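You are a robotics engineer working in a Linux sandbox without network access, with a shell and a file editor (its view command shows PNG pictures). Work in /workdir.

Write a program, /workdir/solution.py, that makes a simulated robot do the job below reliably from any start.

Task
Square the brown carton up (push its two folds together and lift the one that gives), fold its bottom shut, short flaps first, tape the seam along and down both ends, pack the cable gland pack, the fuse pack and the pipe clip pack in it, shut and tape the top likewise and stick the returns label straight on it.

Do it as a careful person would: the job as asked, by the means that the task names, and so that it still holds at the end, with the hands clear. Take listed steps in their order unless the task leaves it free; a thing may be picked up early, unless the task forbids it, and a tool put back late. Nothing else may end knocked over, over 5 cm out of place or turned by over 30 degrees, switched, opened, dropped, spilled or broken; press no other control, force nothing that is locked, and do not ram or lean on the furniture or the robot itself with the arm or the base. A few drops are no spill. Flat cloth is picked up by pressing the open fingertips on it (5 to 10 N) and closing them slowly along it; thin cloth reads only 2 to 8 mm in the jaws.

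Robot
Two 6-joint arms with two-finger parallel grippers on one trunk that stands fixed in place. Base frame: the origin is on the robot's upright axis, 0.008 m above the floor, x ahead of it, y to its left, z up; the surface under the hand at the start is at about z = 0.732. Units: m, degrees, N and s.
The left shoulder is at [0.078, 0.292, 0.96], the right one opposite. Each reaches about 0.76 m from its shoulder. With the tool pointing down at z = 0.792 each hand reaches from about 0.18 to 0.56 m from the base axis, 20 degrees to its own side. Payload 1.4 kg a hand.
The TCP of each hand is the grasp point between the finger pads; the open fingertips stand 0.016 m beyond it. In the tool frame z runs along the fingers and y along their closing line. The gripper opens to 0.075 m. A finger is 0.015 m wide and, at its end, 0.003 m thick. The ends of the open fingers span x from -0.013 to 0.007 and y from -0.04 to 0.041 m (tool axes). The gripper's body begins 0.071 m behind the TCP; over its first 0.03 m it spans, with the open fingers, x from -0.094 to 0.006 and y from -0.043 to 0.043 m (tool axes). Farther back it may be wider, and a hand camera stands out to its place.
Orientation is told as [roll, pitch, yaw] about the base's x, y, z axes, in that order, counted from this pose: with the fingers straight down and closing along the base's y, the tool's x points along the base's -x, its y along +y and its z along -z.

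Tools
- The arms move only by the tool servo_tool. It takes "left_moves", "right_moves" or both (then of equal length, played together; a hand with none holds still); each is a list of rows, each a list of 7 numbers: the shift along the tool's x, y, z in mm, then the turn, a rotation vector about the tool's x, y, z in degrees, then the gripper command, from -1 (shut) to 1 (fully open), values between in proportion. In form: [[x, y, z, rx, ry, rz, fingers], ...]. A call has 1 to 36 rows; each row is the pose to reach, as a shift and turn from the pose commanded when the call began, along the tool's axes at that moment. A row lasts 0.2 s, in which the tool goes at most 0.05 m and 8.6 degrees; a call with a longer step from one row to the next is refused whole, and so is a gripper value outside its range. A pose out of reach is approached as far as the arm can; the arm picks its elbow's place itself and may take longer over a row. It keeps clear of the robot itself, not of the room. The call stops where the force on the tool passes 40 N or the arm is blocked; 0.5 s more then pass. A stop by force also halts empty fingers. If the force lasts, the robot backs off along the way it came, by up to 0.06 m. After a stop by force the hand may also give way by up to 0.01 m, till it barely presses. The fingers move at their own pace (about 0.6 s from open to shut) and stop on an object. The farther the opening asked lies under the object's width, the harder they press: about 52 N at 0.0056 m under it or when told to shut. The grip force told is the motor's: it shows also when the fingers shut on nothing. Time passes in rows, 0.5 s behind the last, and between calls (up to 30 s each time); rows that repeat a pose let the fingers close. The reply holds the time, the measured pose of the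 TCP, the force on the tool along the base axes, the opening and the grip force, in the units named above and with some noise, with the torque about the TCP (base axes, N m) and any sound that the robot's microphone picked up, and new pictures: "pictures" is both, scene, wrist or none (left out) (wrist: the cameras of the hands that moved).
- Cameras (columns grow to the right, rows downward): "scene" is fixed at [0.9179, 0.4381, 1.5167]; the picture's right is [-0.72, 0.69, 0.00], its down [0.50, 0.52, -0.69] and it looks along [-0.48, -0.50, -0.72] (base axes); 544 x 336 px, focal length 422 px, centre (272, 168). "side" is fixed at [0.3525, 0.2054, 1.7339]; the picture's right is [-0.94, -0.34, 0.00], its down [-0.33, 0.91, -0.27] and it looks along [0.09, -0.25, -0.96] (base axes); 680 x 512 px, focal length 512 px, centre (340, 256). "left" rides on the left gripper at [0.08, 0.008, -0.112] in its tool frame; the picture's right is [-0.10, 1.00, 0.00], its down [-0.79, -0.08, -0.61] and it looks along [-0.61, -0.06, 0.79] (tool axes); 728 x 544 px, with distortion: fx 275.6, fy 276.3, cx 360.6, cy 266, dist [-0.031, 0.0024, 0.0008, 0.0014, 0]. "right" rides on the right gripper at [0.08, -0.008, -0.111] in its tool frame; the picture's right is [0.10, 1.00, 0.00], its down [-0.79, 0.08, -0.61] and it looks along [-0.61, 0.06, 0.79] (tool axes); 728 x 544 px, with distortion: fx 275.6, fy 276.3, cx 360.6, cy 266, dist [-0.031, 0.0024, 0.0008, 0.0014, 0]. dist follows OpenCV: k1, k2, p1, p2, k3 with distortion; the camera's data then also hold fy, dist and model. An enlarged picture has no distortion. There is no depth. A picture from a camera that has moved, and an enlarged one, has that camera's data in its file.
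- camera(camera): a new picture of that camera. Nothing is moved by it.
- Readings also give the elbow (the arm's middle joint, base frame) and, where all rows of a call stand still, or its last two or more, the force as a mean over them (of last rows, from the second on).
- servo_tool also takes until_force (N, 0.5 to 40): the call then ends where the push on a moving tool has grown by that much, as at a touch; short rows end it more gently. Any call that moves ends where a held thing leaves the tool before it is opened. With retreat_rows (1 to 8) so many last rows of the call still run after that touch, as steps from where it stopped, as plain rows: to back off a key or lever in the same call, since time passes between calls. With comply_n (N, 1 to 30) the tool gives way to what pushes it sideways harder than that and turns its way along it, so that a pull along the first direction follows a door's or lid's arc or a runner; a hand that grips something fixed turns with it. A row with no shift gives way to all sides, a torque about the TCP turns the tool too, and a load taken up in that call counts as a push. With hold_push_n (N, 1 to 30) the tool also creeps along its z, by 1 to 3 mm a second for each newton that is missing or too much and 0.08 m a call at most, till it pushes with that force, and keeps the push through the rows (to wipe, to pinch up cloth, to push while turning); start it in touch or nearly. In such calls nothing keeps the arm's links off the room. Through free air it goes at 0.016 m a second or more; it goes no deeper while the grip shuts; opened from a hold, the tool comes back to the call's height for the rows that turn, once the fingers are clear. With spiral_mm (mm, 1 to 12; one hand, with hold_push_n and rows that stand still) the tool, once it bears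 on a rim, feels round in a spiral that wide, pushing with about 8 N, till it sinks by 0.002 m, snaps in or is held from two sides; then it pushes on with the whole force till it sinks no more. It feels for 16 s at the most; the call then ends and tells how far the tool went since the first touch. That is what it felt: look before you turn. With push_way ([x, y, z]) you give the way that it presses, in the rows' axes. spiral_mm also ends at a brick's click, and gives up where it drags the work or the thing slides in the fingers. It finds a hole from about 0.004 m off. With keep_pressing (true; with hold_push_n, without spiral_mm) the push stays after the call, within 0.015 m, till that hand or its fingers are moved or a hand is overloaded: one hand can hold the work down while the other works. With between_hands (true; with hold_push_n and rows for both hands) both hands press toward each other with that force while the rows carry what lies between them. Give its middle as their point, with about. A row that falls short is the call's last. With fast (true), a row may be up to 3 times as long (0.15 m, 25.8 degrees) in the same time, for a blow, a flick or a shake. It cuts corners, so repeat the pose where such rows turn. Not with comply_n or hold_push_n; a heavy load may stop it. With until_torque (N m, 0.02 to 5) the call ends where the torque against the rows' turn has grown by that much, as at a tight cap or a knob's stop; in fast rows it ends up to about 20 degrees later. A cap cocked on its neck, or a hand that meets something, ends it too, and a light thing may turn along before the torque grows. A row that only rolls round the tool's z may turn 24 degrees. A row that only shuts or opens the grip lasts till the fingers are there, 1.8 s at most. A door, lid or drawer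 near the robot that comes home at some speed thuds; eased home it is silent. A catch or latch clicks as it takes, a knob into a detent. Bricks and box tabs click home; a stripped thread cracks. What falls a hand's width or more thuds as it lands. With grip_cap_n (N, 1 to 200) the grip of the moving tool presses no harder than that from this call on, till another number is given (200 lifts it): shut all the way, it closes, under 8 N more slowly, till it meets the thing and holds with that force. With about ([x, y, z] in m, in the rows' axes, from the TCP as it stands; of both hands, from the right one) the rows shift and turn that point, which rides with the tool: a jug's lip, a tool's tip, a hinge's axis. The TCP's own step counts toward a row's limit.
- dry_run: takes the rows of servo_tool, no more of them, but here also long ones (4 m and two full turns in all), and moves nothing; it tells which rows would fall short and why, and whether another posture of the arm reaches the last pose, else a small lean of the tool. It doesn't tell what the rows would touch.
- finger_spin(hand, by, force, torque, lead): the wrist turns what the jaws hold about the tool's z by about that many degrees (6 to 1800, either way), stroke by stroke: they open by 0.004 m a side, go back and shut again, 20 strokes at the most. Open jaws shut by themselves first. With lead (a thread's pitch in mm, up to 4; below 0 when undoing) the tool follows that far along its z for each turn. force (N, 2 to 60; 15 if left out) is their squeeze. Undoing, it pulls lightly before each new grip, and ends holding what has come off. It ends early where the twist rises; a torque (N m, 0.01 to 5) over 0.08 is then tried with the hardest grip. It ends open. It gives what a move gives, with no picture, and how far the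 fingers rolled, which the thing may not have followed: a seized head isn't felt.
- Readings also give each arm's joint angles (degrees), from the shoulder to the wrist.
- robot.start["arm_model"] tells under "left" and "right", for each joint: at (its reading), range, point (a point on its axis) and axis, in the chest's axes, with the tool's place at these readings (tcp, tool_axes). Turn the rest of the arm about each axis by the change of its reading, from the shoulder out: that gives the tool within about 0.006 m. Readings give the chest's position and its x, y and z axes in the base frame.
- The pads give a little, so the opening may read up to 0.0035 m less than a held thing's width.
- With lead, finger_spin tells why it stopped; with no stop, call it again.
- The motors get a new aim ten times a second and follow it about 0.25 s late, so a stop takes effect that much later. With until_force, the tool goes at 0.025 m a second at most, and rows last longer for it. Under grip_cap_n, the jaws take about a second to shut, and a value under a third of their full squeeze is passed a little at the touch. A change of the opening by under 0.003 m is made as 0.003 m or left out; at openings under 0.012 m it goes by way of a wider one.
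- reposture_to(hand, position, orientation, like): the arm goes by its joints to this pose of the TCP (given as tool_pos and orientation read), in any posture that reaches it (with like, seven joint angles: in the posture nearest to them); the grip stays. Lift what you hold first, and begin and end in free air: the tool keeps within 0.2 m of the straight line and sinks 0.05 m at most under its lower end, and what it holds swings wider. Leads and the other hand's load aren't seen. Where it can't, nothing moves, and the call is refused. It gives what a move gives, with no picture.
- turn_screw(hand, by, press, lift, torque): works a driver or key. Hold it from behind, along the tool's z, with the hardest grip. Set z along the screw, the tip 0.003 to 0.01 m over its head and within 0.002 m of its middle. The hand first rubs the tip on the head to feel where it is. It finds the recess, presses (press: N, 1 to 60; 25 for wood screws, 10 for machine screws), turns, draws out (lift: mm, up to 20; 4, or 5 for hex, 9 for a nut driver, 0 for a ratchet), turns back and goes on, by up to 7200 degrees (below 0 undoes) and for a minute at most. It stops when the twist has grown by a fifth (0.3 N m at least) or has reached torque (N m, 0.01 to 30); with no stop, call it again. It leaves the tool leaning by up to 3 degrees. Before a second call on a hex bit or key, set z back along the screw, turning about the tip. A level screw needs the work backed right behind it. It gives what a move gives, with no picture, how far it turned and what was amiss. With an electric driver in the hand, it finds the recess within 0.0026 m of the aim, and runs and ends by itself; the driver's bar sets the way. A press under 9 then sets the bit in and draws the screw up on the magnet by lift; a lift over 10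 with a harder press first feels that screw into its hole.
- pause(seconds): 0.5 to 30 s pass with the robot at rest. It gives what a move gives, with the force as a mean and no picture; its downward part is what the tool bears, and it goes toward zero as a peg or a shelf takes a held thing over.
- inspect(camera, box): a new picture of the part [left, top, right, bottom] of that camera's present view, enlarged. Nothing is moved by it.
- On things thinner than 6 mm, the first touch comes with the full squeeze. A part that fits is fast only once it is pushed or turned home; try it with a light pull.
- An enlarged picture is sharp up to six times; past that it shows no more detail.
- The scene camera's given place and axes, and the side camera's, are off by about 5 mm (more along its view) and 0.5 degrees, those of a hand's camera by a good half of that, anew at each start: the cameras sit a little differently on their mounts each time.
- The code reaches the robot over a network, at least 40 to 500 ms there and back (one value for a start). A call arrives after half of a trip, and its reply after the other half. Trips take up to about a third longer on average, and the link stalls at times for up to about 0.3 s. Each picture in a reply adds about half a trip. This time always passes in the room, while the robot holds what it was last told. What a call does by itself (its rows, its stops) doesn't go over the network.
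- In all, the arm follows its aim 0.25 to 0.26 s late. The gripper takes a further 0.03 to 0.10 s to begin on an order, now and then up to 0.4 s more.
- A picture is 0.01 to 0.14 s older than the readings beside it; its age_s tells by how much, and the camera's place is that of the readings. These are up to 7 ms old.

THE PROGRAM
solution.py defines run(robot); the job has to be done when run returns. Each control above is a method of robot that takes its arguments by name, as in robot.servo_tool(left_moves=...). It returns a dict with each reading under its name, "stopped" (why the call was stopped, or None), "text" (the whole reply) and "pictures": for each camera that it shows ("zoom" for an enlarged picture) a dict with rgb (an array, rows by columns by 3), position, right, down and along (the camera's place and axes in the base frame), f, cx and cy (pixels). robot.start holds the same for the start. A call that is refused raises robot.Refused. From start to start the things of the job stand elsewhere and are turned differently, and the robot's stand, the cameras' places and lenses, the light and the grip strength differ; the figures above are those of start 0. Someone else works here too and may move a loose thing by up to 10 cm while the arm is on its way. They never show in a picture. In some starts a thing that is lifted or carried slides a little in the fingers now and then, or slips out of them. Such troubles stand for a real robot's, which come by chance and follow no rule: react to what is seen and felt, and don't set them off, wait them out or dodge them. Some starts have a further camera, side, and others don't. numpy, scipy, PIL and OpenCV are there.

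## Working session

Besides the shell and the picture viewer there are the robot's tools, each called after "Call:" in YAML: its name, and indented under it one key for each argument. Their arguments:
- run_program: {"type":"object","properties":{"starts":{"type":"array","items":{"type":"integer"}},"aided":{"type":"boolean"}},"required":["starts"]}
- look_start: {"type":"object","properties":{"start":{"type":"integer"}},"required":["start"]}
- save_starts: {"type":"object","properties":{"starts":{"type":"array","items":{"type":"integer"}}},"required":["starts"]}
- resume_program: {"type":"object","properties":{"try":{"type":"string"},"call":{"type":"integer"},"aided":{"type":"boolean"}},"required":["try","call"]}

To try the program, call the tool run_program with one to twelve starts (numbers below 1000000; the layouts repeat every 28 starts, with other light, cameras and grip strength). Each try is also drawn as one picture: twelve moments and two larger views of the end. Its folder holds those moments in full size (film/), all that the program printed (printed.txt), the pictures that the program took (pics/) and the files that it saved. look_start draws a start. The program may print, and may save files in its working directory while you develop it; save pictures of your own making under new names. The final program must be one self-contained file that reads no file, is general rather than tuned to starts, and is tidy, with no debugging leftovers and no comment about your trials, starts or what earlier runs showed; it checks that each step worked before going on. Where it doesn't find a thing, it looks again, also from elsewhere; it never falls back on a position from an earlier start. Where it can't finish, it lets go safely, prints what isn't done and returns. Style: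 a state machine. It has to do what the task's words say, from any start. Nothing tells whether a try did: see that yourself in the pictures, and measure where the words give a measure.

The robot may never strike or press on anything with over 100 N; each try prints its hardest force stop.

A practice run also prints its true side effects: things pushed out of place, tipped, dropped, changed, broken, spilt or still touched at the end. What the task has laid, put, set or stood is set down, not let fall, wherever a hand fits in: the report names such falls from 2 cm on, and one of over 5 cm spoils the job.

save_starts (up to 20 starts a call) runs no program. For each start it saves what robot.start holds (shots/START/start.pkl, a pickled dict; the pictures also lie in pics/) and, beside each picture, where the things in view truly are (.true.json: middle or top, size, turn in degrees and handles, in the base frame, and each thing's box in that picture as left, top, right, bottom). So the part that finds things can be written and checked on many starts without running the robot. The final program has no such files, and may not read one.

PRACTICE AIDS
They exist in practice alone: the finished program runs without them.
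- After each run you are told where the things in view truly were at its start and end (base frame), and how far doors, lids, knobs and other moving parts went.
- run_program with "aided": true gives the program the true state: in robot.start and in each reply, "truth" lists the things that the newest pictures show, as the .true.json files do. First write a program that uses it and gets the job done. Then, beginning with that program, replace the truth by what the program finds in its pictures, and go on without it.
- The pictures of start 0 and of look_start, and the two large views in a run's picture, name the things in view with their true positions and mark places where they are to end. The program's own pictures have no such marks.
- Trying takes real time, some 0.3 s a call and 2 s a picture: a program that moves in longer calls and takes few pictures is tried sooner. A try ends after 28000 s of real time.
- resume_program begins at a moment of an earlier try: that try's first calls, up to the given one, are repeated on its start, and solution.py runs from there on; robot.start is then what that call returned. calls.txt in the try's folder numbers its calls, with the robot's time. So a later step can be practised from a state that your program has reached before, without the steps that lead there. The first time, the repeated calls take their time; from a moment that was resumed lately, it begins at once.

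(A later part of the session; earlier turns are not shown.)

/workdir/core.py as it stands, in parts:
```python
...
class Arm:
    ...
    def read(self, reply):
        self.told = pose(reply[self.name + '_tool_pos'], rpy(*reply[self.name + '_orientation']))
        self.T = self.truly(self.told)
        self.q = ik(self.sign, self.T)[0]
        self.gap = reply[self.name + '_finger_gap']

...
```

Call:
run_program:
  starts: [77,78,79,80,81,82,86,87]
  aided: true

```text
start 77: the program ran to its end; ended at 1062 s after 791 calls; force stops 0; side effects: none; picture: runs/124_start77/film.png
truly, at the start (base frame, m): brown carton middle [0.396, -0.005, 0.75], turned -69.0 degrees; cable gland pack middle [0.306, 0.358, 0.768], turned -68.0 degrees; brown carton inside top [0.354, -0.021, 0.827], turned -69.0 degrees; fuse pack middle [0.484, 0.485, 0.758], turned -54.0 degrees; pipe clip pack middle [0.546, 0.209, 0.767], turned 132.0 degrees; returns label middle [0.544, 0.347, 0.823], turned -82.0 degrees; brown carton left bottom flap middle [0.304, -0.003, 0.756], turned to 0.0 degrees (shut 90.0, open 0.0); brown carton front bottom flap middle [0.313, -0.037, 0.75], turned to 0.0 degrees (shut 90.0, open 0.0); brown carton left wall middle [0.383, 0.028, 0.756], turned to 2.0 degrees (shut 90.0, open 0.0); brown carton back bottom flap middle [0.368, -0.177, 0.759], turned to 0.0 degrees (shut 90.0, open 0.0); brown carton left top flap middle [0.462, 0.058, 0.756], turned to 0.0 degrees (shut 90.0, open 0.0); brown carton back wall middle [0.45, -0.145, 0.759], turned to 178.0 degrees (shut 90.0, open 0.0); brown carton front top flap middle [0.479, 0.027, 0.75], turned to 0.0 degrees (shut 90.0, open 0.0); brown carton back top flap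 middle [0.533, -0.113, 0.759], turned to 0.0 degrees (shut 90.0, open 0.0)
truly, at the end (base frame, m): brown carton middle [0.503, -0.023, 0.801], turned -44.0 degrees; cable gland pack middle [0.509, -0.082, 0.775], turned -52.0 degrees; brown carton inside top [0.45, -0.079, 0.756], turned -44.0 degrees; fuse pack middle [0.493, -0.114, 0.805], turned -45.0 degrees; pipe clip pack middle [0.459, -0.132, 0.774], turned 137.0 degrees; returns label middle [0.477, -0.058, 0.853], turned -134.0 degrees; brown carton back top flap middle [0.427, -0.11, 0.851], turned to 90.2 degrees (shut 90.0, open 0.0); brown carton back wall middle [0.401, -0.138, 0.801], turned to 92.1 degrees (shut 90.0, open 0.0); brown carton right top flap middle [0.504, -0.132, 0.847], turned to 89.9 degrees (shut 90.0, open 0.0); brown carton left top flap middle [0.4, -0.029, 0.847], turned to 89.9 degrees (shut 90.0, open 0.0); brown carton front top flap middle [0.477, -0.051, 0.851], turned to 90.3 degrees (shut 90.0, open 0.0); brown carton right wall middle [0.533, -0.158, 0.801], turned to 87.9 degrees (shut 90.0, open 0.0); brown carton back bottom flap middle [0.427, -0.11, 0.75], turned to 90.0 degrees (shut 90.0, open 0.0); label feeder middle [0.569, 0.351, 0.786], turned -82.0 degrees; brown carton left wall middle [0.371, -0.003, 0.801], turned to 87.9 degrees (shut 90.0, open 0.0); brown carton left bottom flap middle [0.4, -0.029, 0.754], turned to 89.7 degrees (shut 90.0, open 0.0)
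truly, parts that move: brown carton left bottom flap turns from 90 (shut) to 0 (open) degrees: 0 at the start, 0 to 116.3 on the way, 89.7 at the end; brown carton front bottom flap turns from 90 (shut) to 0 (open) degrees: 0 at the start, -2.9 to 90.3 on the way, 90 at the end; brown carton left wall turns from 90 (shut) to 0 (open) degrees: 2 at the start, 2 to 135 on the way, 87.9 at the end; brown carton back bottom flap turns from 90 (shut) to 0 (open) degrees: 0 at the start, -9.7 to 90.3 on the way, 90 at the end; brown carton left top flap turns from 90 (shut) to 0 (open) degrees: 0 at the start, 0 to 116.1 on the way, 89.9 at the end; brown carton back wall turns from 90 (shut) to 0 (open) degrees: 178 at the start, 45 to 178 on the way, 92.1 at the end; brown carton front top flap turns from 90 (shut) to 0 (open) degrees: 0 at the start, -8.4 to 90.3 on the way, 90.3 at the end; brown carton back top flap turns from 90 (shut) to 0 (open) degrees: 0 at the start, 0 to 90.3 on the way, 90.2 at the end

start 78: the program ran to its end; ended at 1120 s after 739 calls; force stops 0; side effects: none; picture: runs/124_start78/film.png
truly, at the start (base frame, m): brown carton middle [0.388, 0.018, 0.74], turned -83.0 degrees; cable gland pack middle [0.334, 0.222, 0.758], turned -67.0 degrees; brown carton inside top [0.344, 0.013, 0.817], turned -83.0 degrees; fuse pack middle [0.437, 0.199, 0.748], turned -172.0 degrees; pipe clip pack middle [0.287, 0.366, 0.757], turned -46.0 degrees; returns label middle [0.553, 0.252, 0.814], turned -97.0 degrees; brown carton left bottom flap middle [0.299, 0.043, 0.747], turned to 0.0 degrees (shut 90.0, open 0.0); brown carton front bottom flap middle [0.3, 0.008, 0.74], turned to 0.0 degrees (shut 90.0, open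 0.0); brown carton left wall middle [0.384, 0.053, 0.747], turned to 2.0 degrees (shut 90.0, open 0.0); brown carton back bottom flap middle [0.318, -0.141, 0.749], turned to 0.0 degrees (shut 90.0, open 0.0); brown carton back wall middle [0.406, -0.13, 0.749], turned to 178.0 degrees (shut 90.0, open 0.0); brown carton right bottom flap middle [0.326, -0.176, 0.743], turned to -0.0 degrees (shut 90.0, open 0.0); brown carton left top flap middle [0.468, 0.064, 0.747], turned to 0.0 degrees (shut 90.0, open 0.0); brown carton front top flap middle [0.476, 0.029, 0.74], turned to 0.0 degrees (shut 90.0, open 0.0); brown carton right wall middle [0.411, -0.166, 0.743], turned to 2.0 degrees (shut 90.0, open 0.0); label feeder middle [0.579, 0.249, 0.776], turned -97.0 degrees
truly, at the end (base frame, m): brown carton middle [0.49, -0.026, 0.791], turned -44.0 degrees; cable gland pack middle [0.493, -0.088, 0.765], turned -47.0 degrees; brown carton inside top [0.437, -0.082, 0.746], turned -44.0 degrees; fuse pack middle [0.478, -0.118, 0.795], turned 136.0 degrees; pipe clip pack middle [0.455, -0.144, 0.764], turned -44.0 degrees; returns label middle [0.465, -0.063, 0.843], turned -134.0 degrees; brown carton back top flap middle [0.414, -0.113, 0.841], turned to 90.2 degrees (shut 90.0, open 0.0); brown carton back wall middle [0.388, -0.141, 0.791], turned to 92.0 degrees (shut 90.0, open 0.0); brown carton right top flap middle [0.491, -0.135, 0.838], turned to 90.0 degrees (shut 90.0, open 0.0); brown carton left top flap middle [0.386, -0.032, 0.838], turned to 90.0 degrees (shut 90.0, open 0.0); brown carton front top flap middle [0.464, -0.054, 0.841], turned to 90.3 degrees (shut 90.0, open 0.0); brown carton right wall middle [0.52, -0.161, 0.791], turned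 to 88.0 degrees (shut 90.0, open 0.0); brown carton back bottom flap middle [0.414, -0.113, 0.74], turned to 90.0 degrees (shut 90.0, open 0.0); label feeder middle [0.579, 0.249, 0.776], turned -97.0 degrees; brown carton left wall middle [0.358, -0.006, 0.791], turned to 88.0 degrees (shut 90.0, open 0.0); brown carton left bottom flap middle [0.386, -0.032, 0.744], turned to 89.7 degrees (shut 90.0, open 0.0)
truly, parts that move: brown carton left bottom flap turns from 90 (shut) to 0 (open) degrees: 0 at the start, 0 to 118.4 on the way, 89.7 at the end; brown carton front bottom flap turns from 90 (shut) to 0 (open) degrees: 0 at the start, -1 to 90.3 on the way, 90 at the end; brown carton left wall turns from 90 (shut) to 0 (open) degrees: 2 at the start, 2 to 135 on the way, 88 at the end; brown carton back bottom flap turns from 90 (shut) to 0 (open) degrees: 0 at the start, -9.2 to 90.3 on the way, 90 at the end; brown carton back wall turns from 90 (shut) to 0 (open) degrees: 178 at the start, 45 to 178 on the way, 92 at the end; brown carton right bottom flap turns from 90 (shut) to 0 (open) degrees: -0 at the start, -0 to 111.5 on the way, 89.7 at the end; brown carton left top flap turns from 90 (shut) to 0 (open) degrees: 0 at the start, 0 to 118.7 on the way, 90 at the end; brown carton front top flap turns from 90 (shut) to 0 (open) degrees: 0 at the start, -8.5 to 90.3 on the way, 90.3 at the end

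start 79: the program ran to its end; ended at 959 s after 718 calls; force stops 0; side effects: none; picture: runs/124_start79/film.png
truly, at the start (base frame, m): cable gland pack middle [0.325, 0.29, 0.75], turned -86.0 degrees; brown carton inside top [0.493, 0.094, 0.809], turned -111.0 degrees; fuse pack middle [0.514, 0.427, 0.74], turned 118.0 degrees; pipe clip pack middle [0.372, 0.435, 0.749], turned -1.0 degrees; returns label middle [0.554, 0.307, 0.805], turned -88.0 degrees; brown carton back bottom flap middle [0.398, -0.03, 0.741], turned to 0.0 degrees (shut 90.0, open 0.0); brown carton right bottom flap middle [0.389, -0.064, 0.735], turned to -0.0 degrees (shut 90.0, open 0.0); brown carton left bottom flap middle [0.468, 0.142, 0.739], turned to 0.0 degrees (shut 90.0, open 0.0); label feeder middle [0.58, 0.308, 0.768], turned -88.0 degrees; brown carton front bottom flap middle [0.452, 0.11, 0.732], turned to 0.0 degrees (shut 90.0, open 0.0); brown carton back wall middle [0.481, -0.062, 0.741], turned to 178.0 degrees (shut 90.0, open 0.0); brown carton left wall middle [0.548, 0.111, 0.739], turned to 2.0 degrees (shut 90.0, open 0.0); brown carton back top flap middle [0.564, -0.094, 0.741], turned to 0.0 degrees (shut 90.0, open 0.0); brown carton front top flap middle [0.618, 0.046, 0.732], turned to 0.0 degrees (shut 90.0, open 0.0); brown carton left top flap middle [0.627, 0.08, 0.739], turned to 0.0 degrees (shut 90.0, open 0.0)
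truly, at the end (base frame, m): brown carton middle [0.494, -0.035, 0.783], turned -43.0 degrees; cable gland pack middle [0.502, -0.098, 0.757], turned -46.0 degrees; brown carton inside top [0.441, -0.091, 0.738], turned -43.0 degrees; fuse pack middle [0.479, -0.125, 0.787], turned 135.0 degrees; returns label middle [0.468, -0.067, 0.835], turned -133.0 degrees; brown carton back top flap middle [0.418, -0.122, 0.833], turned to 90.2 degrees (shut 90.0, open 0.0); brown carton back wall middle [0.392, -0.15, 0.783], turned to 92.1 degrees (shut 90.0, open 0.0); brown carton right top flap middle [0.495, -0.144, 0.829], turned to 90.0 degrees (shut 90.0, open 0.0); brown carton left top flap middle [0.39, -0.041, 0.829], turned to 90.0 degrees (shut 90.0, open 0.0); brown carton front top flap middle [0.467, -0.063, 0.833], turned to 90.3 degrees (shut 90.0, open 0.0); blue tape gun middle [0.486, -0.4, 0.759], turned 12.0 degrees; brown carton right wall middle [0.524, -0.169, 0.783], turned to 87.9 degrees (shut 90.0, open 0.0); brown carton back bottom flap middle [0.418, -0.122, 0.732], turned to 90.0 degrees (shut 90.0, open 0.0); brown carton left wall middle [0.361, -0.016, 0.783], turned to 87.9 degrees (shut 90.0, open 0.0); label feeder middle [0.58, 0.308, 0.768], turned -88.0 degrees; brown carton left bottom flap middle [0.39, -0.041, 0.736], turned to 89.7 degrees (shut 90.0, open 0.0)
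truly, parts that move: brown carton back bottom flap turns from 90 (shut) to 0 (open) degrees: 0 at the start, -8.6 to 90.3 on the way, 90 at the end; brown carton right bottom flap turns from 90 (shut) to 0 (open) degrees: -0 at the start, -0 to 115.1 on the way, 89.8 at the end; brown carton left bottom flap turns from 90 (shut) to 0 (open) degrees: 0 at the start, 0 to 118.3 on the way, 89.7 at the end; brown carton front bottom flap turns from 90 (shut) to 0 (open) degrees: 0 at the start, 0 to 90.3 on the way, 90 at the end; brown carton back wall turns from 90 (shut) to 0 (open) degrees: 178 at the start, 45 to 178 on the way, 92.1 at the end; brown carton left wall turns from 90 (shut) to 0 (open) degrees: 2 at the start, 2 to 135 on the way, 87.9 at the end; brown carton back top flap turns from 90 (shut) to 0 (open) degrees: 0 at the start, -0.7 to 90.3 on the way, 90.2 at the end; brown carton front top flap turns from 90 (shut) to 0 (open) degrees: 0 at the start, -8.5 to 90.3 on the way, 90.3 at the end

start 80: the program ran to its end; ended at 1453 s after 804 calls; force stops 0; side effects: pipe clip pack was let fall 3 cm into its place; picture: runs/124_start80/film.png
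truly, at the start (base frame, m): brown carton middle [0.454, -0.152, 0.748], turned -105.0 degrees; cable gland pack middle [0.397, 0.109, 0.766], turned 42.0 degrees; brown carton inside top [0.41, -0.141, 0.825], turned -105.0 degrees; fuse pack middle [0.518, 0.081, 0.756], turned -155.0 degrees; pipe clip pack middle [0.602, 0.24, 0.765], turned 135.0 degrees; returns label middle [0.697, 0.076, 0.822], turned -109.0 degrees; brown carton back bottom flap middle [0.329, -0.275, 0.757], turned to 0.0 degrees (shut 90.0, open 0.0); brown carton front bottom flap middle [0.368, -0.13, 0.748], turned to 0.0 degrees (shut 90.0, open 0.0); brown carton left bottom flap middle [0.38, -0.097, 0.755], turned to 0.0 degrees (shut 90.0, open 0.0); brown carton back wall middle [0.415, -0.297, 0.757], turned to 178.0 degrees (shut 90.0, open 0.0); brown carton right bottom flap middle [0.324, -0.31, 0.751], turned to -0.0 degrees (shut 90.0, open 0.0); brown carton left wall middle [0.463, -0.119, 0.755], turned to 2.0 degrees (shut 90.0, open 0.0); brown carton right wall middle [0.406, -0.332, 0.751], turned to 2.0 degrees (shut 90.0, open 0.0); brown carton back top flap middle [0.501, -0.32, 0.757], turned to 0.0 degrees (shut 90.0, open 0.0); brown carton front top flap middle [0.539, -0.175, 0.748], turned to 0.0 degrees (shut 90.0, open 0.0); brown carton left top flap middle [0.545, -0.14, 0.755], turned to 0.0 degrees (shut 90.0, open 0.0)
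truly, at the end (base frame, m): brown carton middle [0.507, -0.037, 0.799], turned -45.0 degrees; cable gland pack middle [0.508, -0.106, 0.773], turned -49.0 degrees; brown carton inside top [0.452, -0.091, 0.754], turned -45.0 degrees; fuse pack middle [0.49, -0.125, 0.803], turned 135.0 degrees; pipe clip pack middle [0.471, -0.152, 0.772], turned 136.0 degrees; returns label middle [0.477, -0.065, 0.851], turned -135.0 degrees; brown carton back top flap middle [0.429, -0.122, 0.849], turned to 90.2 degrees (shut 90.0, open 0.0); brown carton back wall middle [0.402, -0.149, 0.799], turned to 92.1 degrees (shut 90.0, open 0.0); brown carton right top flap middle [0.505, -0.146, 0.846], turned to 90.0 degrees (shut 90.0, open 0.0); brown carton left top flap middle [0.403, -0.04, 0.846], turned to 90.0 degrees (shut 90.0, open 0.0); brown carton front top flap middle [0.479, -0.064, 0.849], turned to 90.3 degrees (shut 90.0, open 0.0); brown carton right wall middle [0.533, -0.172, 0.799], turned to 87.9 degrees (shut 90.0, open 0.0); brown carton back bottom flap middle [0.429, -0.122, 0.748], turned to 90.0 degrees (shut 90.0, open 0.0); brown carton left wall middle [0.375, -0.014, 0.799], turned to 87.9 degrees (shut 90.0, open 0.0); brown carton left bottom flap middle [0.403, -0.04, 0.752], turned to 89.7 degrees (shut 90.0, open 0.0); blue tape gun middle [0.479, -0.529, 0.775], turned -20.0 degrees
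truly, parts that move: brown carton back bottom flap turns from 90 (shut) to 0 (open) degrees: 0 at the start, -8.3 to 90.3 on the way, 90 at the end; brown carton front bottom flap turns from 90 (shut) to 0 (open) degrees: 0 at the start, 0 to 90.3 on the way, 90 at the end; brown carton left bottom flap turns from 90 (shut) to 0 (open) degrees: 0 at the start, 0 to 114.4 on the way, 89.7 at the end; brown carton back wall turns from 90 (shut) to 0 (open) degrees: 178 at the start, 45 to 178 on the way, 92.1 at the end; brown carton right bottom flap turns from 90 (shut) to 0 (open) degrees: -0 at the start, -0 to 114 on the way, 89.7 at the end; brown carton left wall turns from 90 (shut) to 0 (open) degrees: 2 at the start, 2 to 135 on the way, 87.9 at the end; brown carton right wall turns from 90 (shut) to 0 (open) degrees: 2 at the start, 2 to 135 on the way, 87.9 at the end; brown carton back top flap turns from 90 (shut) to 0 (open) degrees: 0 at the start, -0.7 to 90.3 on the way, 90.2 at the end

start 81: the program ran to its end; ended at 1254 s after 750 calls; force stops 0; side effects: none; picture: runs/124_start81/film.png
truly, at the start (base frame, m): brown carton middle [0.392, -0.165, 0.74], turned -102.0 degrees; cable gland pack middle [0.598, 0.221, 0.758], turned 178.0 degrees; brown carton inside top [0.348, -0.155, 0.816], turned -102.0 degrees; fuse pack middle [0.456, -0.01, 0.748], turned -13.0 degrees; pipe clip pack middle [0.581, 0.022, 0.757], turned 168.0 degrees; returns label middle [0.698, -0.005, 0.813], turned -101.0 degrees; brown carton front bottom flap middle [0.305, -0.146, 0.74], turned to 0.0 degrees (shut 90.0, open 0.0); brown carton back bottom flap middle [0.273, -0.293, 0.749], turned to 0.0 degrees (shut 90.0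, open 0.0); brown carton back wall middle [0.36, -0.311, 0.749], turned to 178.0 degrees (shut 90.0, open 0.0); brown carton left bottom flap middle [0.316, -0.112, 0.746], turned to 0.0 degrees (shut 90.0, open 0.0); brown carton left wall middle [0.399, -0.13, 0.746], turned to 2.0 degrees (shut 90.0, open 0.0); brown carton front top flap middle [0.479, -0.183, 0.74], turned to 0.0 degrees (shut 90.0, open 0.0); brown carton back top flap middle [0.447, -0.33, 0.749], turned to 0.0 degrees (shut 90.0, open 0.0); brown carton left top flap middle [0.482, -0.148, 0.746], turned to 0.0 degrees (shut 90.0, open 0.0)
truly, at the end (base frame, m): brown carton middle [0.499, -0.04, 0.79], turned -43.0 degrees; cable gland pack middle [0.505, -0.1, 0.765], turned 130.0 degrees; brown carton inside top [0.446, -0.096, 0.746], turned -43.0 degrees; fuse pack middle [0.486, -0.13, 0.795], turned -44.0 degrees; pipe clip pack middle [0.462, -0.155, 0.764], turned 138.0 degrees; returns label middle [0.473, -0.077, 0.843], turned -134.0 degrees; brown carton back top flap middle [0.423, -0.128, 0.841], turned to 90.2 degrees (shut 90.0, open 0.0); brown carton back wall middle [0.397, -0.156, 0.79], turned to 92.1 degrees (shut 90.0, open 0.0); brown carton right top flap middle [0.501, -0.149, 0.837], turned to 90.0 degrees (shut 90.0, open 0.0); brown carton left top flap middle [0.395, -0.047, 0.837], turned to 90.0 degrees (shut 90.0, open 0.0); brown carton front top flap middle [0.472, -0.068, 0.841], turned to 90.3 degrees (shut 90.0, open 0.0); brown carton right wall middle [0.529, -0.175, 0.79], turned to 87.9 degrees (shut 90.0, open 0.0); brown carton back bottom flap middle [0.423, -0.128, 0.74], turned to 90.0 degrees (shut 90.0, open 0.0); brown carton left wall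 middle [0.366, -0.021, 0.79], turned to 87.9 degrees (shut 90.0, open 0.0); brown carton left bottom flap middle [0.395, -0.047, 0.743], turned to 89.7 degrees (shut 90.0, open 0.0); brown carton front bottom flap middle [0.472, -0.068, 0.74], turned to 90.0 degrees (shut 90.0, open 0.0)
truly, parts that move: brown carton front bottom flap turns from 90 (shut) to 0 (open) degrees: 0 at the start, -0.2 to 90.3 on the way, 90 at the end; brown carton back bottom flap turns from 90 (shut) to 0 (open) degrees: 0 at the start, -7.4 to 90.3 on the way, 90 at the end; brown carton back wall turns from 90 (shut) to 0 (open) degrees: 178 at the start, 45 to 178 on the way, 92.1 at the end; brown carton left bottom flap turns from 90 (shut) to 0 (open) degrees: 0 at the start, 0 to 112.6 on the way, 89.7 at the end; brown carton left wall turns from 90 (shut) to 0 (open) degrees: 2 at the start, 2 to 135 on the way, 87.9 at the end; brown carton front top flap turns from 90 (shut) to 0 (open) degrees: 0 at the start, -6.9 to 90.3 on the way, 90.3 at the end; brown carton back top flap turns from 90 (shut) to 0 (open) degrees: 0 at the start, -0.4 to 90.3 on the way, 90.2 at the end; brown carton left top flap turns from 90 (shut) to 0 (open) degrees: 0 at the start, 0 to 113.3 on the way, 90 at the end

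start 82: the program ran to its end; ended at 132 s after 56 calls; force stops 0; side effects: none; picture: runs/124_start82/film.png
truly, at the start (base frame, m): brown carton middle [0.381, -0.164, 0.743], turned -8.0 degrees; cable gland pack middle [0.314, 0.105, 0.762], turned -75.0 degrees; brown carton inside top [0.374, -0.208, 0.82], turned -8.0 degrees; fuse pack middle [0.479, 0.254, 0.752], turned 36.0 degrees; pipe clip pack middle [0.45, 0.106, 0.761], turned 132.0 degrees; returns label middle [0.563, 0.1, 0.817], turned -89.0 degrees; brown carton left bottom flap middle [0.334, -0.243, 0.75], turned to 0.0 degrees (shut 90.0, open 0.0); brown carton left wall middle [0.346, -0.159, 0.75], turned to 2.0 degrees (shut 90.0, open 0.0); brown carton front bottom flap middle [0.368, -0.252, 0.743], turned to 0.0 degrees (shut 90.0, open 0.0); brown carton left top flap middle [0.358, -0.075, 0.75], turned to 0.0 degrees (shut 90.0, open 0.0); brown carton front top flap middle [0.393, -0.076, 0.743], turned to 0.0 degrees (shut 90.0, open 0.0); brown carton back bottom flap middle [0.516, -0.274, 0.753], turned to 0.0 degrees (shut 90.0, open 0.0); brown carton back wall middle [0.529, -0.186, 0.753], turned to 178.0 degrees (shut 90.0, open 0.0); brown carton back top flap middle [0.542, -0.098, 0.753], turned to 0.0 degrees (shut 90.0, open 0.0); brown carton right top flap middle [0.576, -0.107, 0.746], turned to -0.0 degrees (shut 90.0, open 0.0); leaflet middle [0.756, -0.252, 0.874], turned -89.0 degrees
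truly, at the end (base frame, m): cable gland pack middle [0.314, 0.105, 0.762], turned -75.0 degrees; brown carton inside top [0.374, -0.208, 0.82], turned -8.0 degrees; fuse pack middle [0.479, 0.254, 0.752], turned 36.0 degrees; pipe clip pack middle [0.45, 0.106, 0.761], turned 132.0 degrees; returns label middle [0.563, 0.1, 0.817], turned -89.0 degrees; blue tape gun middle [0.439, -0.629, 0.771], turned -6.0 degrees; brown carton left bottom flap middle [0.334, -0.243, 0.75], turned to 0.0 degrees (shut 90.0, open 0.0); brown carton front bottom flap middle [0.368, -0.252, 0.743], turned to 0.0 degrees (shut 90.0, open 0.0); brown carton back bottom flap middle [0.516, -0.274, 0.753], turned to 0.0 degrees (shut 90.0, open 0.0); brown carton left wall middle [0.346, -0.159, 0.75], turned to 2.0 degrees (shut 90.0, open 0.0); brown carton back wall middle [0.529, -0.186, 0.753], turned to 178.0 degrees (shut 90.0, open 0.0)
truly, parts that move: brown carton left bottom flap turns from 90 (shut) to 0 (open) degrees: 0 at the start, 0 to 0 on the way, 0 at the end; brown carton left wall turns from 90 (shut) to 0 (open) degrees: 2 at the start, 2 to 2 on the way, 2 at the end; brown carton front bottom flap turns from 90 (shut) to 0 (open) degrees: 0 at the start, 0 to 0 on the way, 0 at the end; brown carton left top flap turns from 90 (shut) to 0 (open) degrees: 0 at the start, 0 to 0 on the way, 0 at the end; brown carton front top flap turns from 90 (shut) to 0 (open) degrees: 0 at the start, 0 to 0 on the way, 0 at the end; brown carton back bottom flap turns from 90 (shut) to 0 (open) degrees: 0 at the start, 0 to 0 on the way, 0 at the end; brown carton back wall turns from 90 (shut) to 0 (open) degrees: 178 at the start, 178 to 178 on the way, 178 at the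 end; brown carton back top flap turns from 90 (shut) to 0 (open) degrees: 0 at the start, 0 to 0 on the way, 0 at the end

start 86: the program ran to its end; ended at 1211 s after 766 calls; force stops 0; side effects: pipe clip pack was let fall 2 cm into its place; picture: runs/124_start86/film.png
truly, at the start (base frame, m): brown carton middle [0.43, -0.155, 0.744], turned -107.0 degrees; cable gland pack middle [0.368, 0.135, 0.762], turned -97.0 degrees; brown carton inside top [0.387, -0.142, 0.82], turned -107.0 degrees; fuse pack middle [0.414, 0.031, 0.752], turned 171.0 degrees; pipe clip pack middle [0.374, 0.286, 0.761], turned -104.0 degrees; returns label middle [0.582, 0.178, 0.817], turned -85.0 degrees; brown carton front bottom flap middle [0.345, -0.129, 0.744], turned to 0.0 degrees (shut 90.0, open 0.0); brown carton left bottom flap middle [0.359, -0.096, 0.75], turned to 0.0 degrees (shut 90.0, open 0.0); brown carton back bottom flap middle [0.3, -0.272, 0.753], turned to 0.0 degrees (shut 90.0, open 0.0); brown carton left wall middle [0.44, -0.122, 0.75], turned to 2.0 degrees (shut 90.0, open 0.0); brown carton right bottom flap middle [0.293, -0.306, 0.746], turned to -0.0 degrees (shut 90.0, open 0.0); brown carton back wall middle [0.385, -0.298, 0.753], turned to 178.0 degrees (shut 90.0, open 0.0); brown carton right wall middle [0.374, -0.332, 0.746], turned to 2.0 degrees (shut 90.0, open 0.0); brown carton left top flap middle [0.521, -0.147, 0.75], turned to 0.0 degrees (shut 90.0, open 0.0); brown carton front top flap middle [0.514, -0.182, 0.744], turned to 0.0 degrees (shut 90.0, open 0.0); brown carton back top flap middle [0.469, -0.325, 0.753], turned to 0.0 degrees (shut 90.0, open 0.0)
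truly, at the end (base frame, m): brown carton middle [0.492, -0.024, 0.794], turned -43.0 degrees; cable gland pack middle [0.49, -0.085, 0.769], turned -43.0 degrees; brown carton inside top [0.44, -0.08, 0.75], turned -43.0 degrees; fuse pack middle [0.481, -0.118, 0.799], turned 137.0 degrees; pipe clip pack middle [0.459, -0.134, 0.768], turned 139.0 degrees; returns label middle [0.461, -0.049, 0.848], turned -132.0 degrees; brown carton back top flap middle [0.417, -0.112, 0.845], turned to 90.2 degrees (shut 90.0, open 0.0); brown carton back wall middle [0.391, -0.14, 0.794], turned to 92.1 degrees (shut 90.0, open 0.0); brown carton right top flap middle [0.495, -0.133, 0.841], turned to 90.0 degrees (shut 90.0, open 0.0); brown carton left top flap middle [0.388, -0.031, 0.841], turned to 90.0 degrees (shut 90.0, open 0.0); brown carton front top flap middle [0.466, -0.052, 0.845], turned to 90.3 degrees (shut 90.0, open 0.0); brown carton right wall middle [0.524, -0.158, 0.794], turned to 87.9 degrees (shut 90.0, open 0.0); brown carton back bottom flap middle [0.417, -0.112, 0.744], turned to 90.0 degrees (shut 90.0, open 0.0); brown carton left wall middle [0.359, -0.006, 0.794], turned to 87.9 degrees (shut 90.0, open 0.0); brown carton right bottom flap middle [0.495, -0.133, 0.747], turned to 89.7 degrees (shut 90.0, open 0.0); blue tape gun middle [0.428, -0.55, 0.771], turned -12.0 degrees
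truly, parts that move: brown carton front bottom flap turns from 90 (shut) to 0 (open) degrees: 0 at the start, -0.9 to 90.3 on the way, 90 at the end; brown carton left bottom flap turns from 90 (shut) to 0 (open) degrees: 0 at the start, 0 to 113.7 on the way, 89.7 at the end; brown carton back bottom flap turns from 90 (shut) to 0 (open) degrees: 0 at the start, -6.9 to 90.3 on the way, 90 at the end; brown carton left wall turns from 90 (shut) to 0 (open) degrees: 2 at the start, 2 to 135 on the way, 87.9 at the end; brown carton right bottom flap turns from 90 (shut) to 0 (open) degrees: -0 at the start, -0 to 114.9 on the way, 89.7 at the end; brown carton back wall turns from 90 (shut) to 0 (open) degrees: 178 at the start, 45 to 178 on the way, 92.1 at the end; brown carton right wall turns from 90 (shut) to 0 (open) degrees: 2 at the start, 2 to 135 on the way, 87.9 at the end; brown carton left top flap turns from 90 (shut) to 0 (open) degrees: 0 at the start, 0 to 117.7 on the way, 90 at the end

start 87: the program ran to its end; ended at 2223 s after 1266 calls; force stops 0; side effects: pipe clip pack was let fall 3 cm into its place; picture: runs/124_start87/film.png
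truly, at the start (base frame, m): brown carton middle [0.524, -0.245, 0.733], turned -117.0 degrees; cable gland pack middle [0.476, 0.131, 0.751], turned 18.0 degrees; brown carton inside top [0.484, -0.224, 0.809], turned -117.0 degrees; fuse pack middle [0.309, -0.086, 0.741], turned -89.0 degrees; pipe clip pack middle [0.457, 0.026, 0.75], turned -88.0 degrees; returns label middle [0.585, 0.075, 0.806], turned -93.0 degrees; brown carton back bottom flap middle [0.376, -0.337, 0.742], turned to 0.0 degrees (shut 90.0, open 0.0); brown carton right bottom flap middle [0.363, -0.37, 0.735], turned to -0.0 degrees (shut 90.0, open 0.0); brown carton front bottom flap middle [0.445, -0.204, 0.733], turned to 0.0 degrees (shut 90.0, open 0.0); brown carton left bottom flap middle [0.465, -0.174, 0.739], turned to 0.0 degrees (shut 90.0, open 0.0); brown carton back wall middle [0.455, -0.378, 0.742], turned to 178.0 degrees (shut 90.0, open 0.0); brown carton right wall middle [0.438, -0.409, 0.735], turned to 2.0 degrees (shut 90.0, open 0.0); brown carton left wall middle [0.54, -0.214, 0.739], turned to 2.0 degrees (shut 90.0, open 0.0); label feeder middle [0.611, 0.073, 0.768], turned -93.0 degrees; brown carton back top flap middle [0.533, -0.419, 0.742], turned to 0.0 degrees (shut 90.0, open 0.0); brown carton right top flap middle [0.514, -0.448, 0.735], turned to -0.0 degrees (shut 90.0, open 0.0)
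truly, at the end (base frame, m): brown carton middle [0.516, -0.06, 0.783], turned -44.0 degrees; cable gland pack middle [0.521, -0.126, 0.758], turned -53.0 degrees; brown carton inside top [0.463, -0.115, 0.739], turned -44.0 degrees; fuse pack middle [0.495, -0.155, 0.787], turned -48.0 degrees; pipe clip pack middle [0.484, -0.176, 0.757], turned -46.0 degrees; returns label middle [0.495, -0.095, 0.836], turned -133.0 degrees; brown carton back top flap middle [0.439, -0.146, 0.834], turned to 90.2 degrees (shut 90.0, open 0.0); brown carton back wall middle [0.413, -0.173, 0.783], turned to 92.1 degrees (shut 90.0, open 0.0); brown carton right top flap middle [0.516, -0.169, 0.83], turned to 90.0 degrees (shut 90.0, open 0.0); brown carton left top flap middle [0.413, -0.064, 0.83], turned to 90.0 degrees (shut 90.0, open 0.0); brown carton front top flap middle [0.489, -0.087, 0.834], turned to 90.3 degrees (shut 90.0, open 0.0); brown carton right wall middle [0.544, -0.195, 0.783], turned to 87.9 degrees (shut 90.0, open 0.0); brown carton back bottom flap middle [0.439, -0.146, 0.733], turned to 90.0 degrees (shut 90.0, open 0.0); brown carton left wall middle [0.384, -0.039, 0.783], turned to 87.9 degrees (shut 90.0, open 0.0); brown carton left bottom flap middle [0.413, -0.064, 0.736], turned to 89.7 degrees (shut 90.0, open 0.0); brown carton front bottom flap middle [0.489, -0.087, 0.733], turned to 90.0 degrees (shut 90.0, open 0.0)
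truly, parts that move: brown carton back bottom flap turns from 90 (shut) to 0 (open) degrees: 0 at the start, -8.6 to 90.3 on the way, 90 at the end; brown carton right bottom flap turns from 90 (shut) to 0 (open) degrees: -0 at the start, -0 to 115.6 on the way, 89.7 at the end; brown carton front bottom flap turns from 90 (shut) to 0 (open) degrees: 0 at the start, -2.7 to 90.3 on the way, 90 at the end; brown carton left bottom flap turns from 90 (shut) to 0 (open) degrees: 0 at the start, 0 to 114.5 on the way, 89.7 at the end; brown carton back wall turns from 90 (shut) to 0 (open) degrees: 178 at the start, 45 to 178 on the way, 92.1 at the end; brown carton right wall turns from 90 (shut) to 0 (open) degrees: 2 at the start, 2 to 135 on the way, 87.9 at the end; brown carton left wall turns from 90 (shut) to 0 (open) degrees: 2 at the start, 2 to 135 on the way, 87.9 at the end; brown carton back top flap turns from 90 (shut) to 0 (open) degrees: 0 at the start, -0.3 to 90.3 on the way, 90.2 at the end
```

```bash
cd /workdir && cat sm rips; ./sm 124 2>&1 | cut -c1-220; ./rips 124 2>&1 | cut -c1-200
```

```text
#!/usr/bin/env python3
"""sm RUN[_start] [n]: states and the first n events of each start"""
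import sys,glob,re
for f in sorted(glob.glob('runs/'+sys.argv[1].replace('_','_start')+'*/log.txt')):
    out=[]; st=''; k=0; N=int((sys.argv[2:] or [4])[0]); last=''
    for l in open(f):
        w=l.split()
        if l.startswith('= end'): out.append('END in %s %s'%(last,' '.join(w[2:4])))
        elif l[0]=='=': st=last='%s@%s'%(w[2],w[1])
        elif l[0]=='!' and 'snap' not in l or re.match(r'\w*Error',l):
            k+=1
            if k<=N or 'Error' in l: out.append((st+' ' if st else '')+re.sub(r"; the commanded.*|stopped in |'|:\d{3,4}",'',l.strip())[:130]); st=''
    print(f.split('start')[1].split('/')[0]+': '+' | '.join(out),'(%d events)'%k)
#!/usr/bin/env python3
"""rips RUN_start..: one letter a roll call: R rip, . none"""
import sys,re
for a in sys.argv[1:]:
    o=''
    for l in open('runs/%s/log.txt'%a.replace('_','_start')):
        w=l.split()
        if l[0]=='=' and 'tape' in w[2]: o+=' %s%s:'%(w[2][0],w[1])
        elif 'snap' in l: o+='<snap%s>'%w[1]
        elif l[0]=='!' and ('tape' in l): o+='!'
        elif len(w)>1 and w[1]=='roll': o+='R' if w[-1]=='rip' else '.'
        elif w and w[-1]=='rip': o+='(r%s)'%w[0]
    print(a,o)
77: fold_long_flaps@190 !STOP 204 row 5 (left hand): the held thing left the tool | fold_long_flaps@533 !STOP 547 row 5 (left hand): the held thing left the tool | END in check_label@781 791 1224s (2 events)
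78: fold_long_flaps@164 !STOP 178 row 5 (left hand): the held thing left the tool | fold_long_flaps@511 !STOP 525 row 6 (left hand): the held thing left the tool | !STOP 526 row 1 (left hand): the held thing left the too
79: square@65 !reach 93 right [  2.  66.  27.  90.  35. -39.] | fold_long_flaps@164 !STOP 178 row 5 (left hand): the held thing left the tool | !STOP 179 row 1 (left hand): the held thing left the tool | END in check_lab
80: arrange@52 !STOP 83 row 10 (left hand): the held thing left the tool | !SOUND 83 [thud] | !SETBACK 84 an arm has met something [arrange, put_aside, carry, put, travel, go, move, play, play] | fold_long_flaps@225 !STO
81: fold_long_flaps@205 !STOP 219 row 6 (left hand): the held thing left the tool | fold_long_flaps@517 !STOP 531 row 5 (left hand): the held thing left the tool | END in check_label@740 750 1378s (2 events)
82: measure@6 !CRASH Traceback (most recent call last): | TypeError: NoneType object is not subscriptable | END in measure@6 56 157s (2 events)
86: fold_long_flaps@201 !STOP 215 row 6 (left hand): the held thing left the tool | fold_long_flaps@534 !STOP 548 row 5 (left hand): the held thing left the tool | END in check_label@756 766 1369s (2 events)
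87: fold_long_flaps@528 !STOP 542 row 5 (left hand): the held thing left the tool | !STOP 543 row 1 (left hand): the held thing left the tool | !STOP 544 row 1 (left hand): the held thing left the tool | !STOP 545 row 1 
Traceback (most recent call last):
  File "/workdir/./rips", line 6, in <module>
    for l in open('runs/%s/log.txt'%a.replace('_','_start')):
             ~~~~^^^^^^^^^^^^^^^^^^^^^^^^^^^^^^^^^^^^^^^^^^^
FileNotFoundError: [Errno 2] No such file or directory: 'runs/124/log.txt'
```

```bash
cd /workdir && python3 - <<'E'
s=open('sm').read()
s=s.replace("elif l[0]=='!' and 'snap' not in l or","elif l[0]=='!' and 'snap' not in l and not ('left the tool' in l and 'fold_long' in last) or")
open('sm','w').write(s)
s=open('rips').read()
s=s.replace("for a in sys.argv[1:]:","import glob\nfor a in [d[5:].replace('_start','_') for x in sys.argv[1:] for d in sorted(glob.glob('runs/'+x.replace('_','_start')+'*'))]:")
open('rips','w').write(s)
E
./sm 124 12; ./rips 124; for s in 77 78 79 80 81 82 86 87; do echo $s; tail -n 3 runs/124_start$s/printed.txt | cut -c1-200; done; grep -A14 CRASH runs/124_start82/log.txt | cut -c1-200
```

```text
77: END in check_label@781 791 1224s (0 events)
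78: END in check_label@729 739 1288s (0 events)
79: square@65 !reach 93 right [  2.  66.  27.  90.  35. -39.] | END in check_label@708 718 1117s (1 events)
80: arrange@52 !STOP 83 row 10 (left hand): the held thing left the tool | !SOUND 83 [thud] | !SETBACK 84 an arm has met something [arrange, put_aside, carry, put, travel, go, move, play, play] | END in check_label@794 804 1552s (3 events)
81: END in check_label@740 750 1378s (0 events)
82: measure@6 !CRASH Traceback (most recent call last): | TypeError: NoneType object is not subscriptable | END in measure@6 56 157s (2 events)
86: END in check_label@756 766 1369s (0 events)
87: END in check_label@1256 1266 2324s (0 events)
124_77  s273:..RRR......R..R.......R f300:RRRRRRRRR.......RRR...<snap330> s617:..R.................R......R.......R.R f659:RRRRRRRRR......R.................RR...<snap705>
124_78  s246:..R................R.......................RR.R f297:RRRRRRRRR.......R.R.R...<snap329> s593:..R.................R......RRR f627:RRRRRRRRR.......R.RR...<snap658>
124_79  s247:..R.................R......RRR f281:RR.RRR.RRRR.......RRR...<snap313> s572:..R.................R......RRR f606:RRRRRRRRR.......RRR...<snap636>
124_80  s308:..RRR......R.......R..R. f336:RRRRRRRRR.......RRR...<snap366> s633:..R.................R......R.RR f669:.RRRRRRRRR......R.................RR...<snap716>
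124_81  s285:..RRR......R.RR f304:R.RRRRRRRR.......RRR...<snap335> s599:..R.................R......RRR f634:RR.RRRR.RRR.......RRR...<snap666>
124_82 
124_86  s283:..RRR......R.RR f302:RRRRRRRRR......R.................RR...<snap348> s617:..R.................R......R.RR f653:RRRRRRRRR.......RRR...<snap683>
124_87  s283:..RRR......R.......R....R f312:R.RRRRRRRR......R.................RR...<snap359> s1123:..RRR......R......R.R f1148:RRRRRRRR.R.......RRR...<snap1179>
77
78
79
80
81
82
86
87
!CRASH Traceback (most recent call last):
  File "solution.py", line 2708, in run
    try: job.run(getattr(job, state))
         ~~~~~~~^^^^^^^^^^^^^^^^^^^^^
  File "solution.py", line 2527, in run
    state = self.enter(state)
  File "solution.py", line 2639, in <lambda>
    old = getattr(cls, f.__name__); setattr(cls, f.__name__, lambda s, *a, **k: f(old, s, *a, **k)); return _G.get(f.__name__)
                                                                                ~^^^^^^^^^^^^^^^^^
  File "solution.py", line 2693, in enter
    try: return old(s, state)
                ~~~^^^^^^^^^^
  File "solution.py", line 2537, in enter
    return state()
  File "solution.py", line 1770, in measure
```

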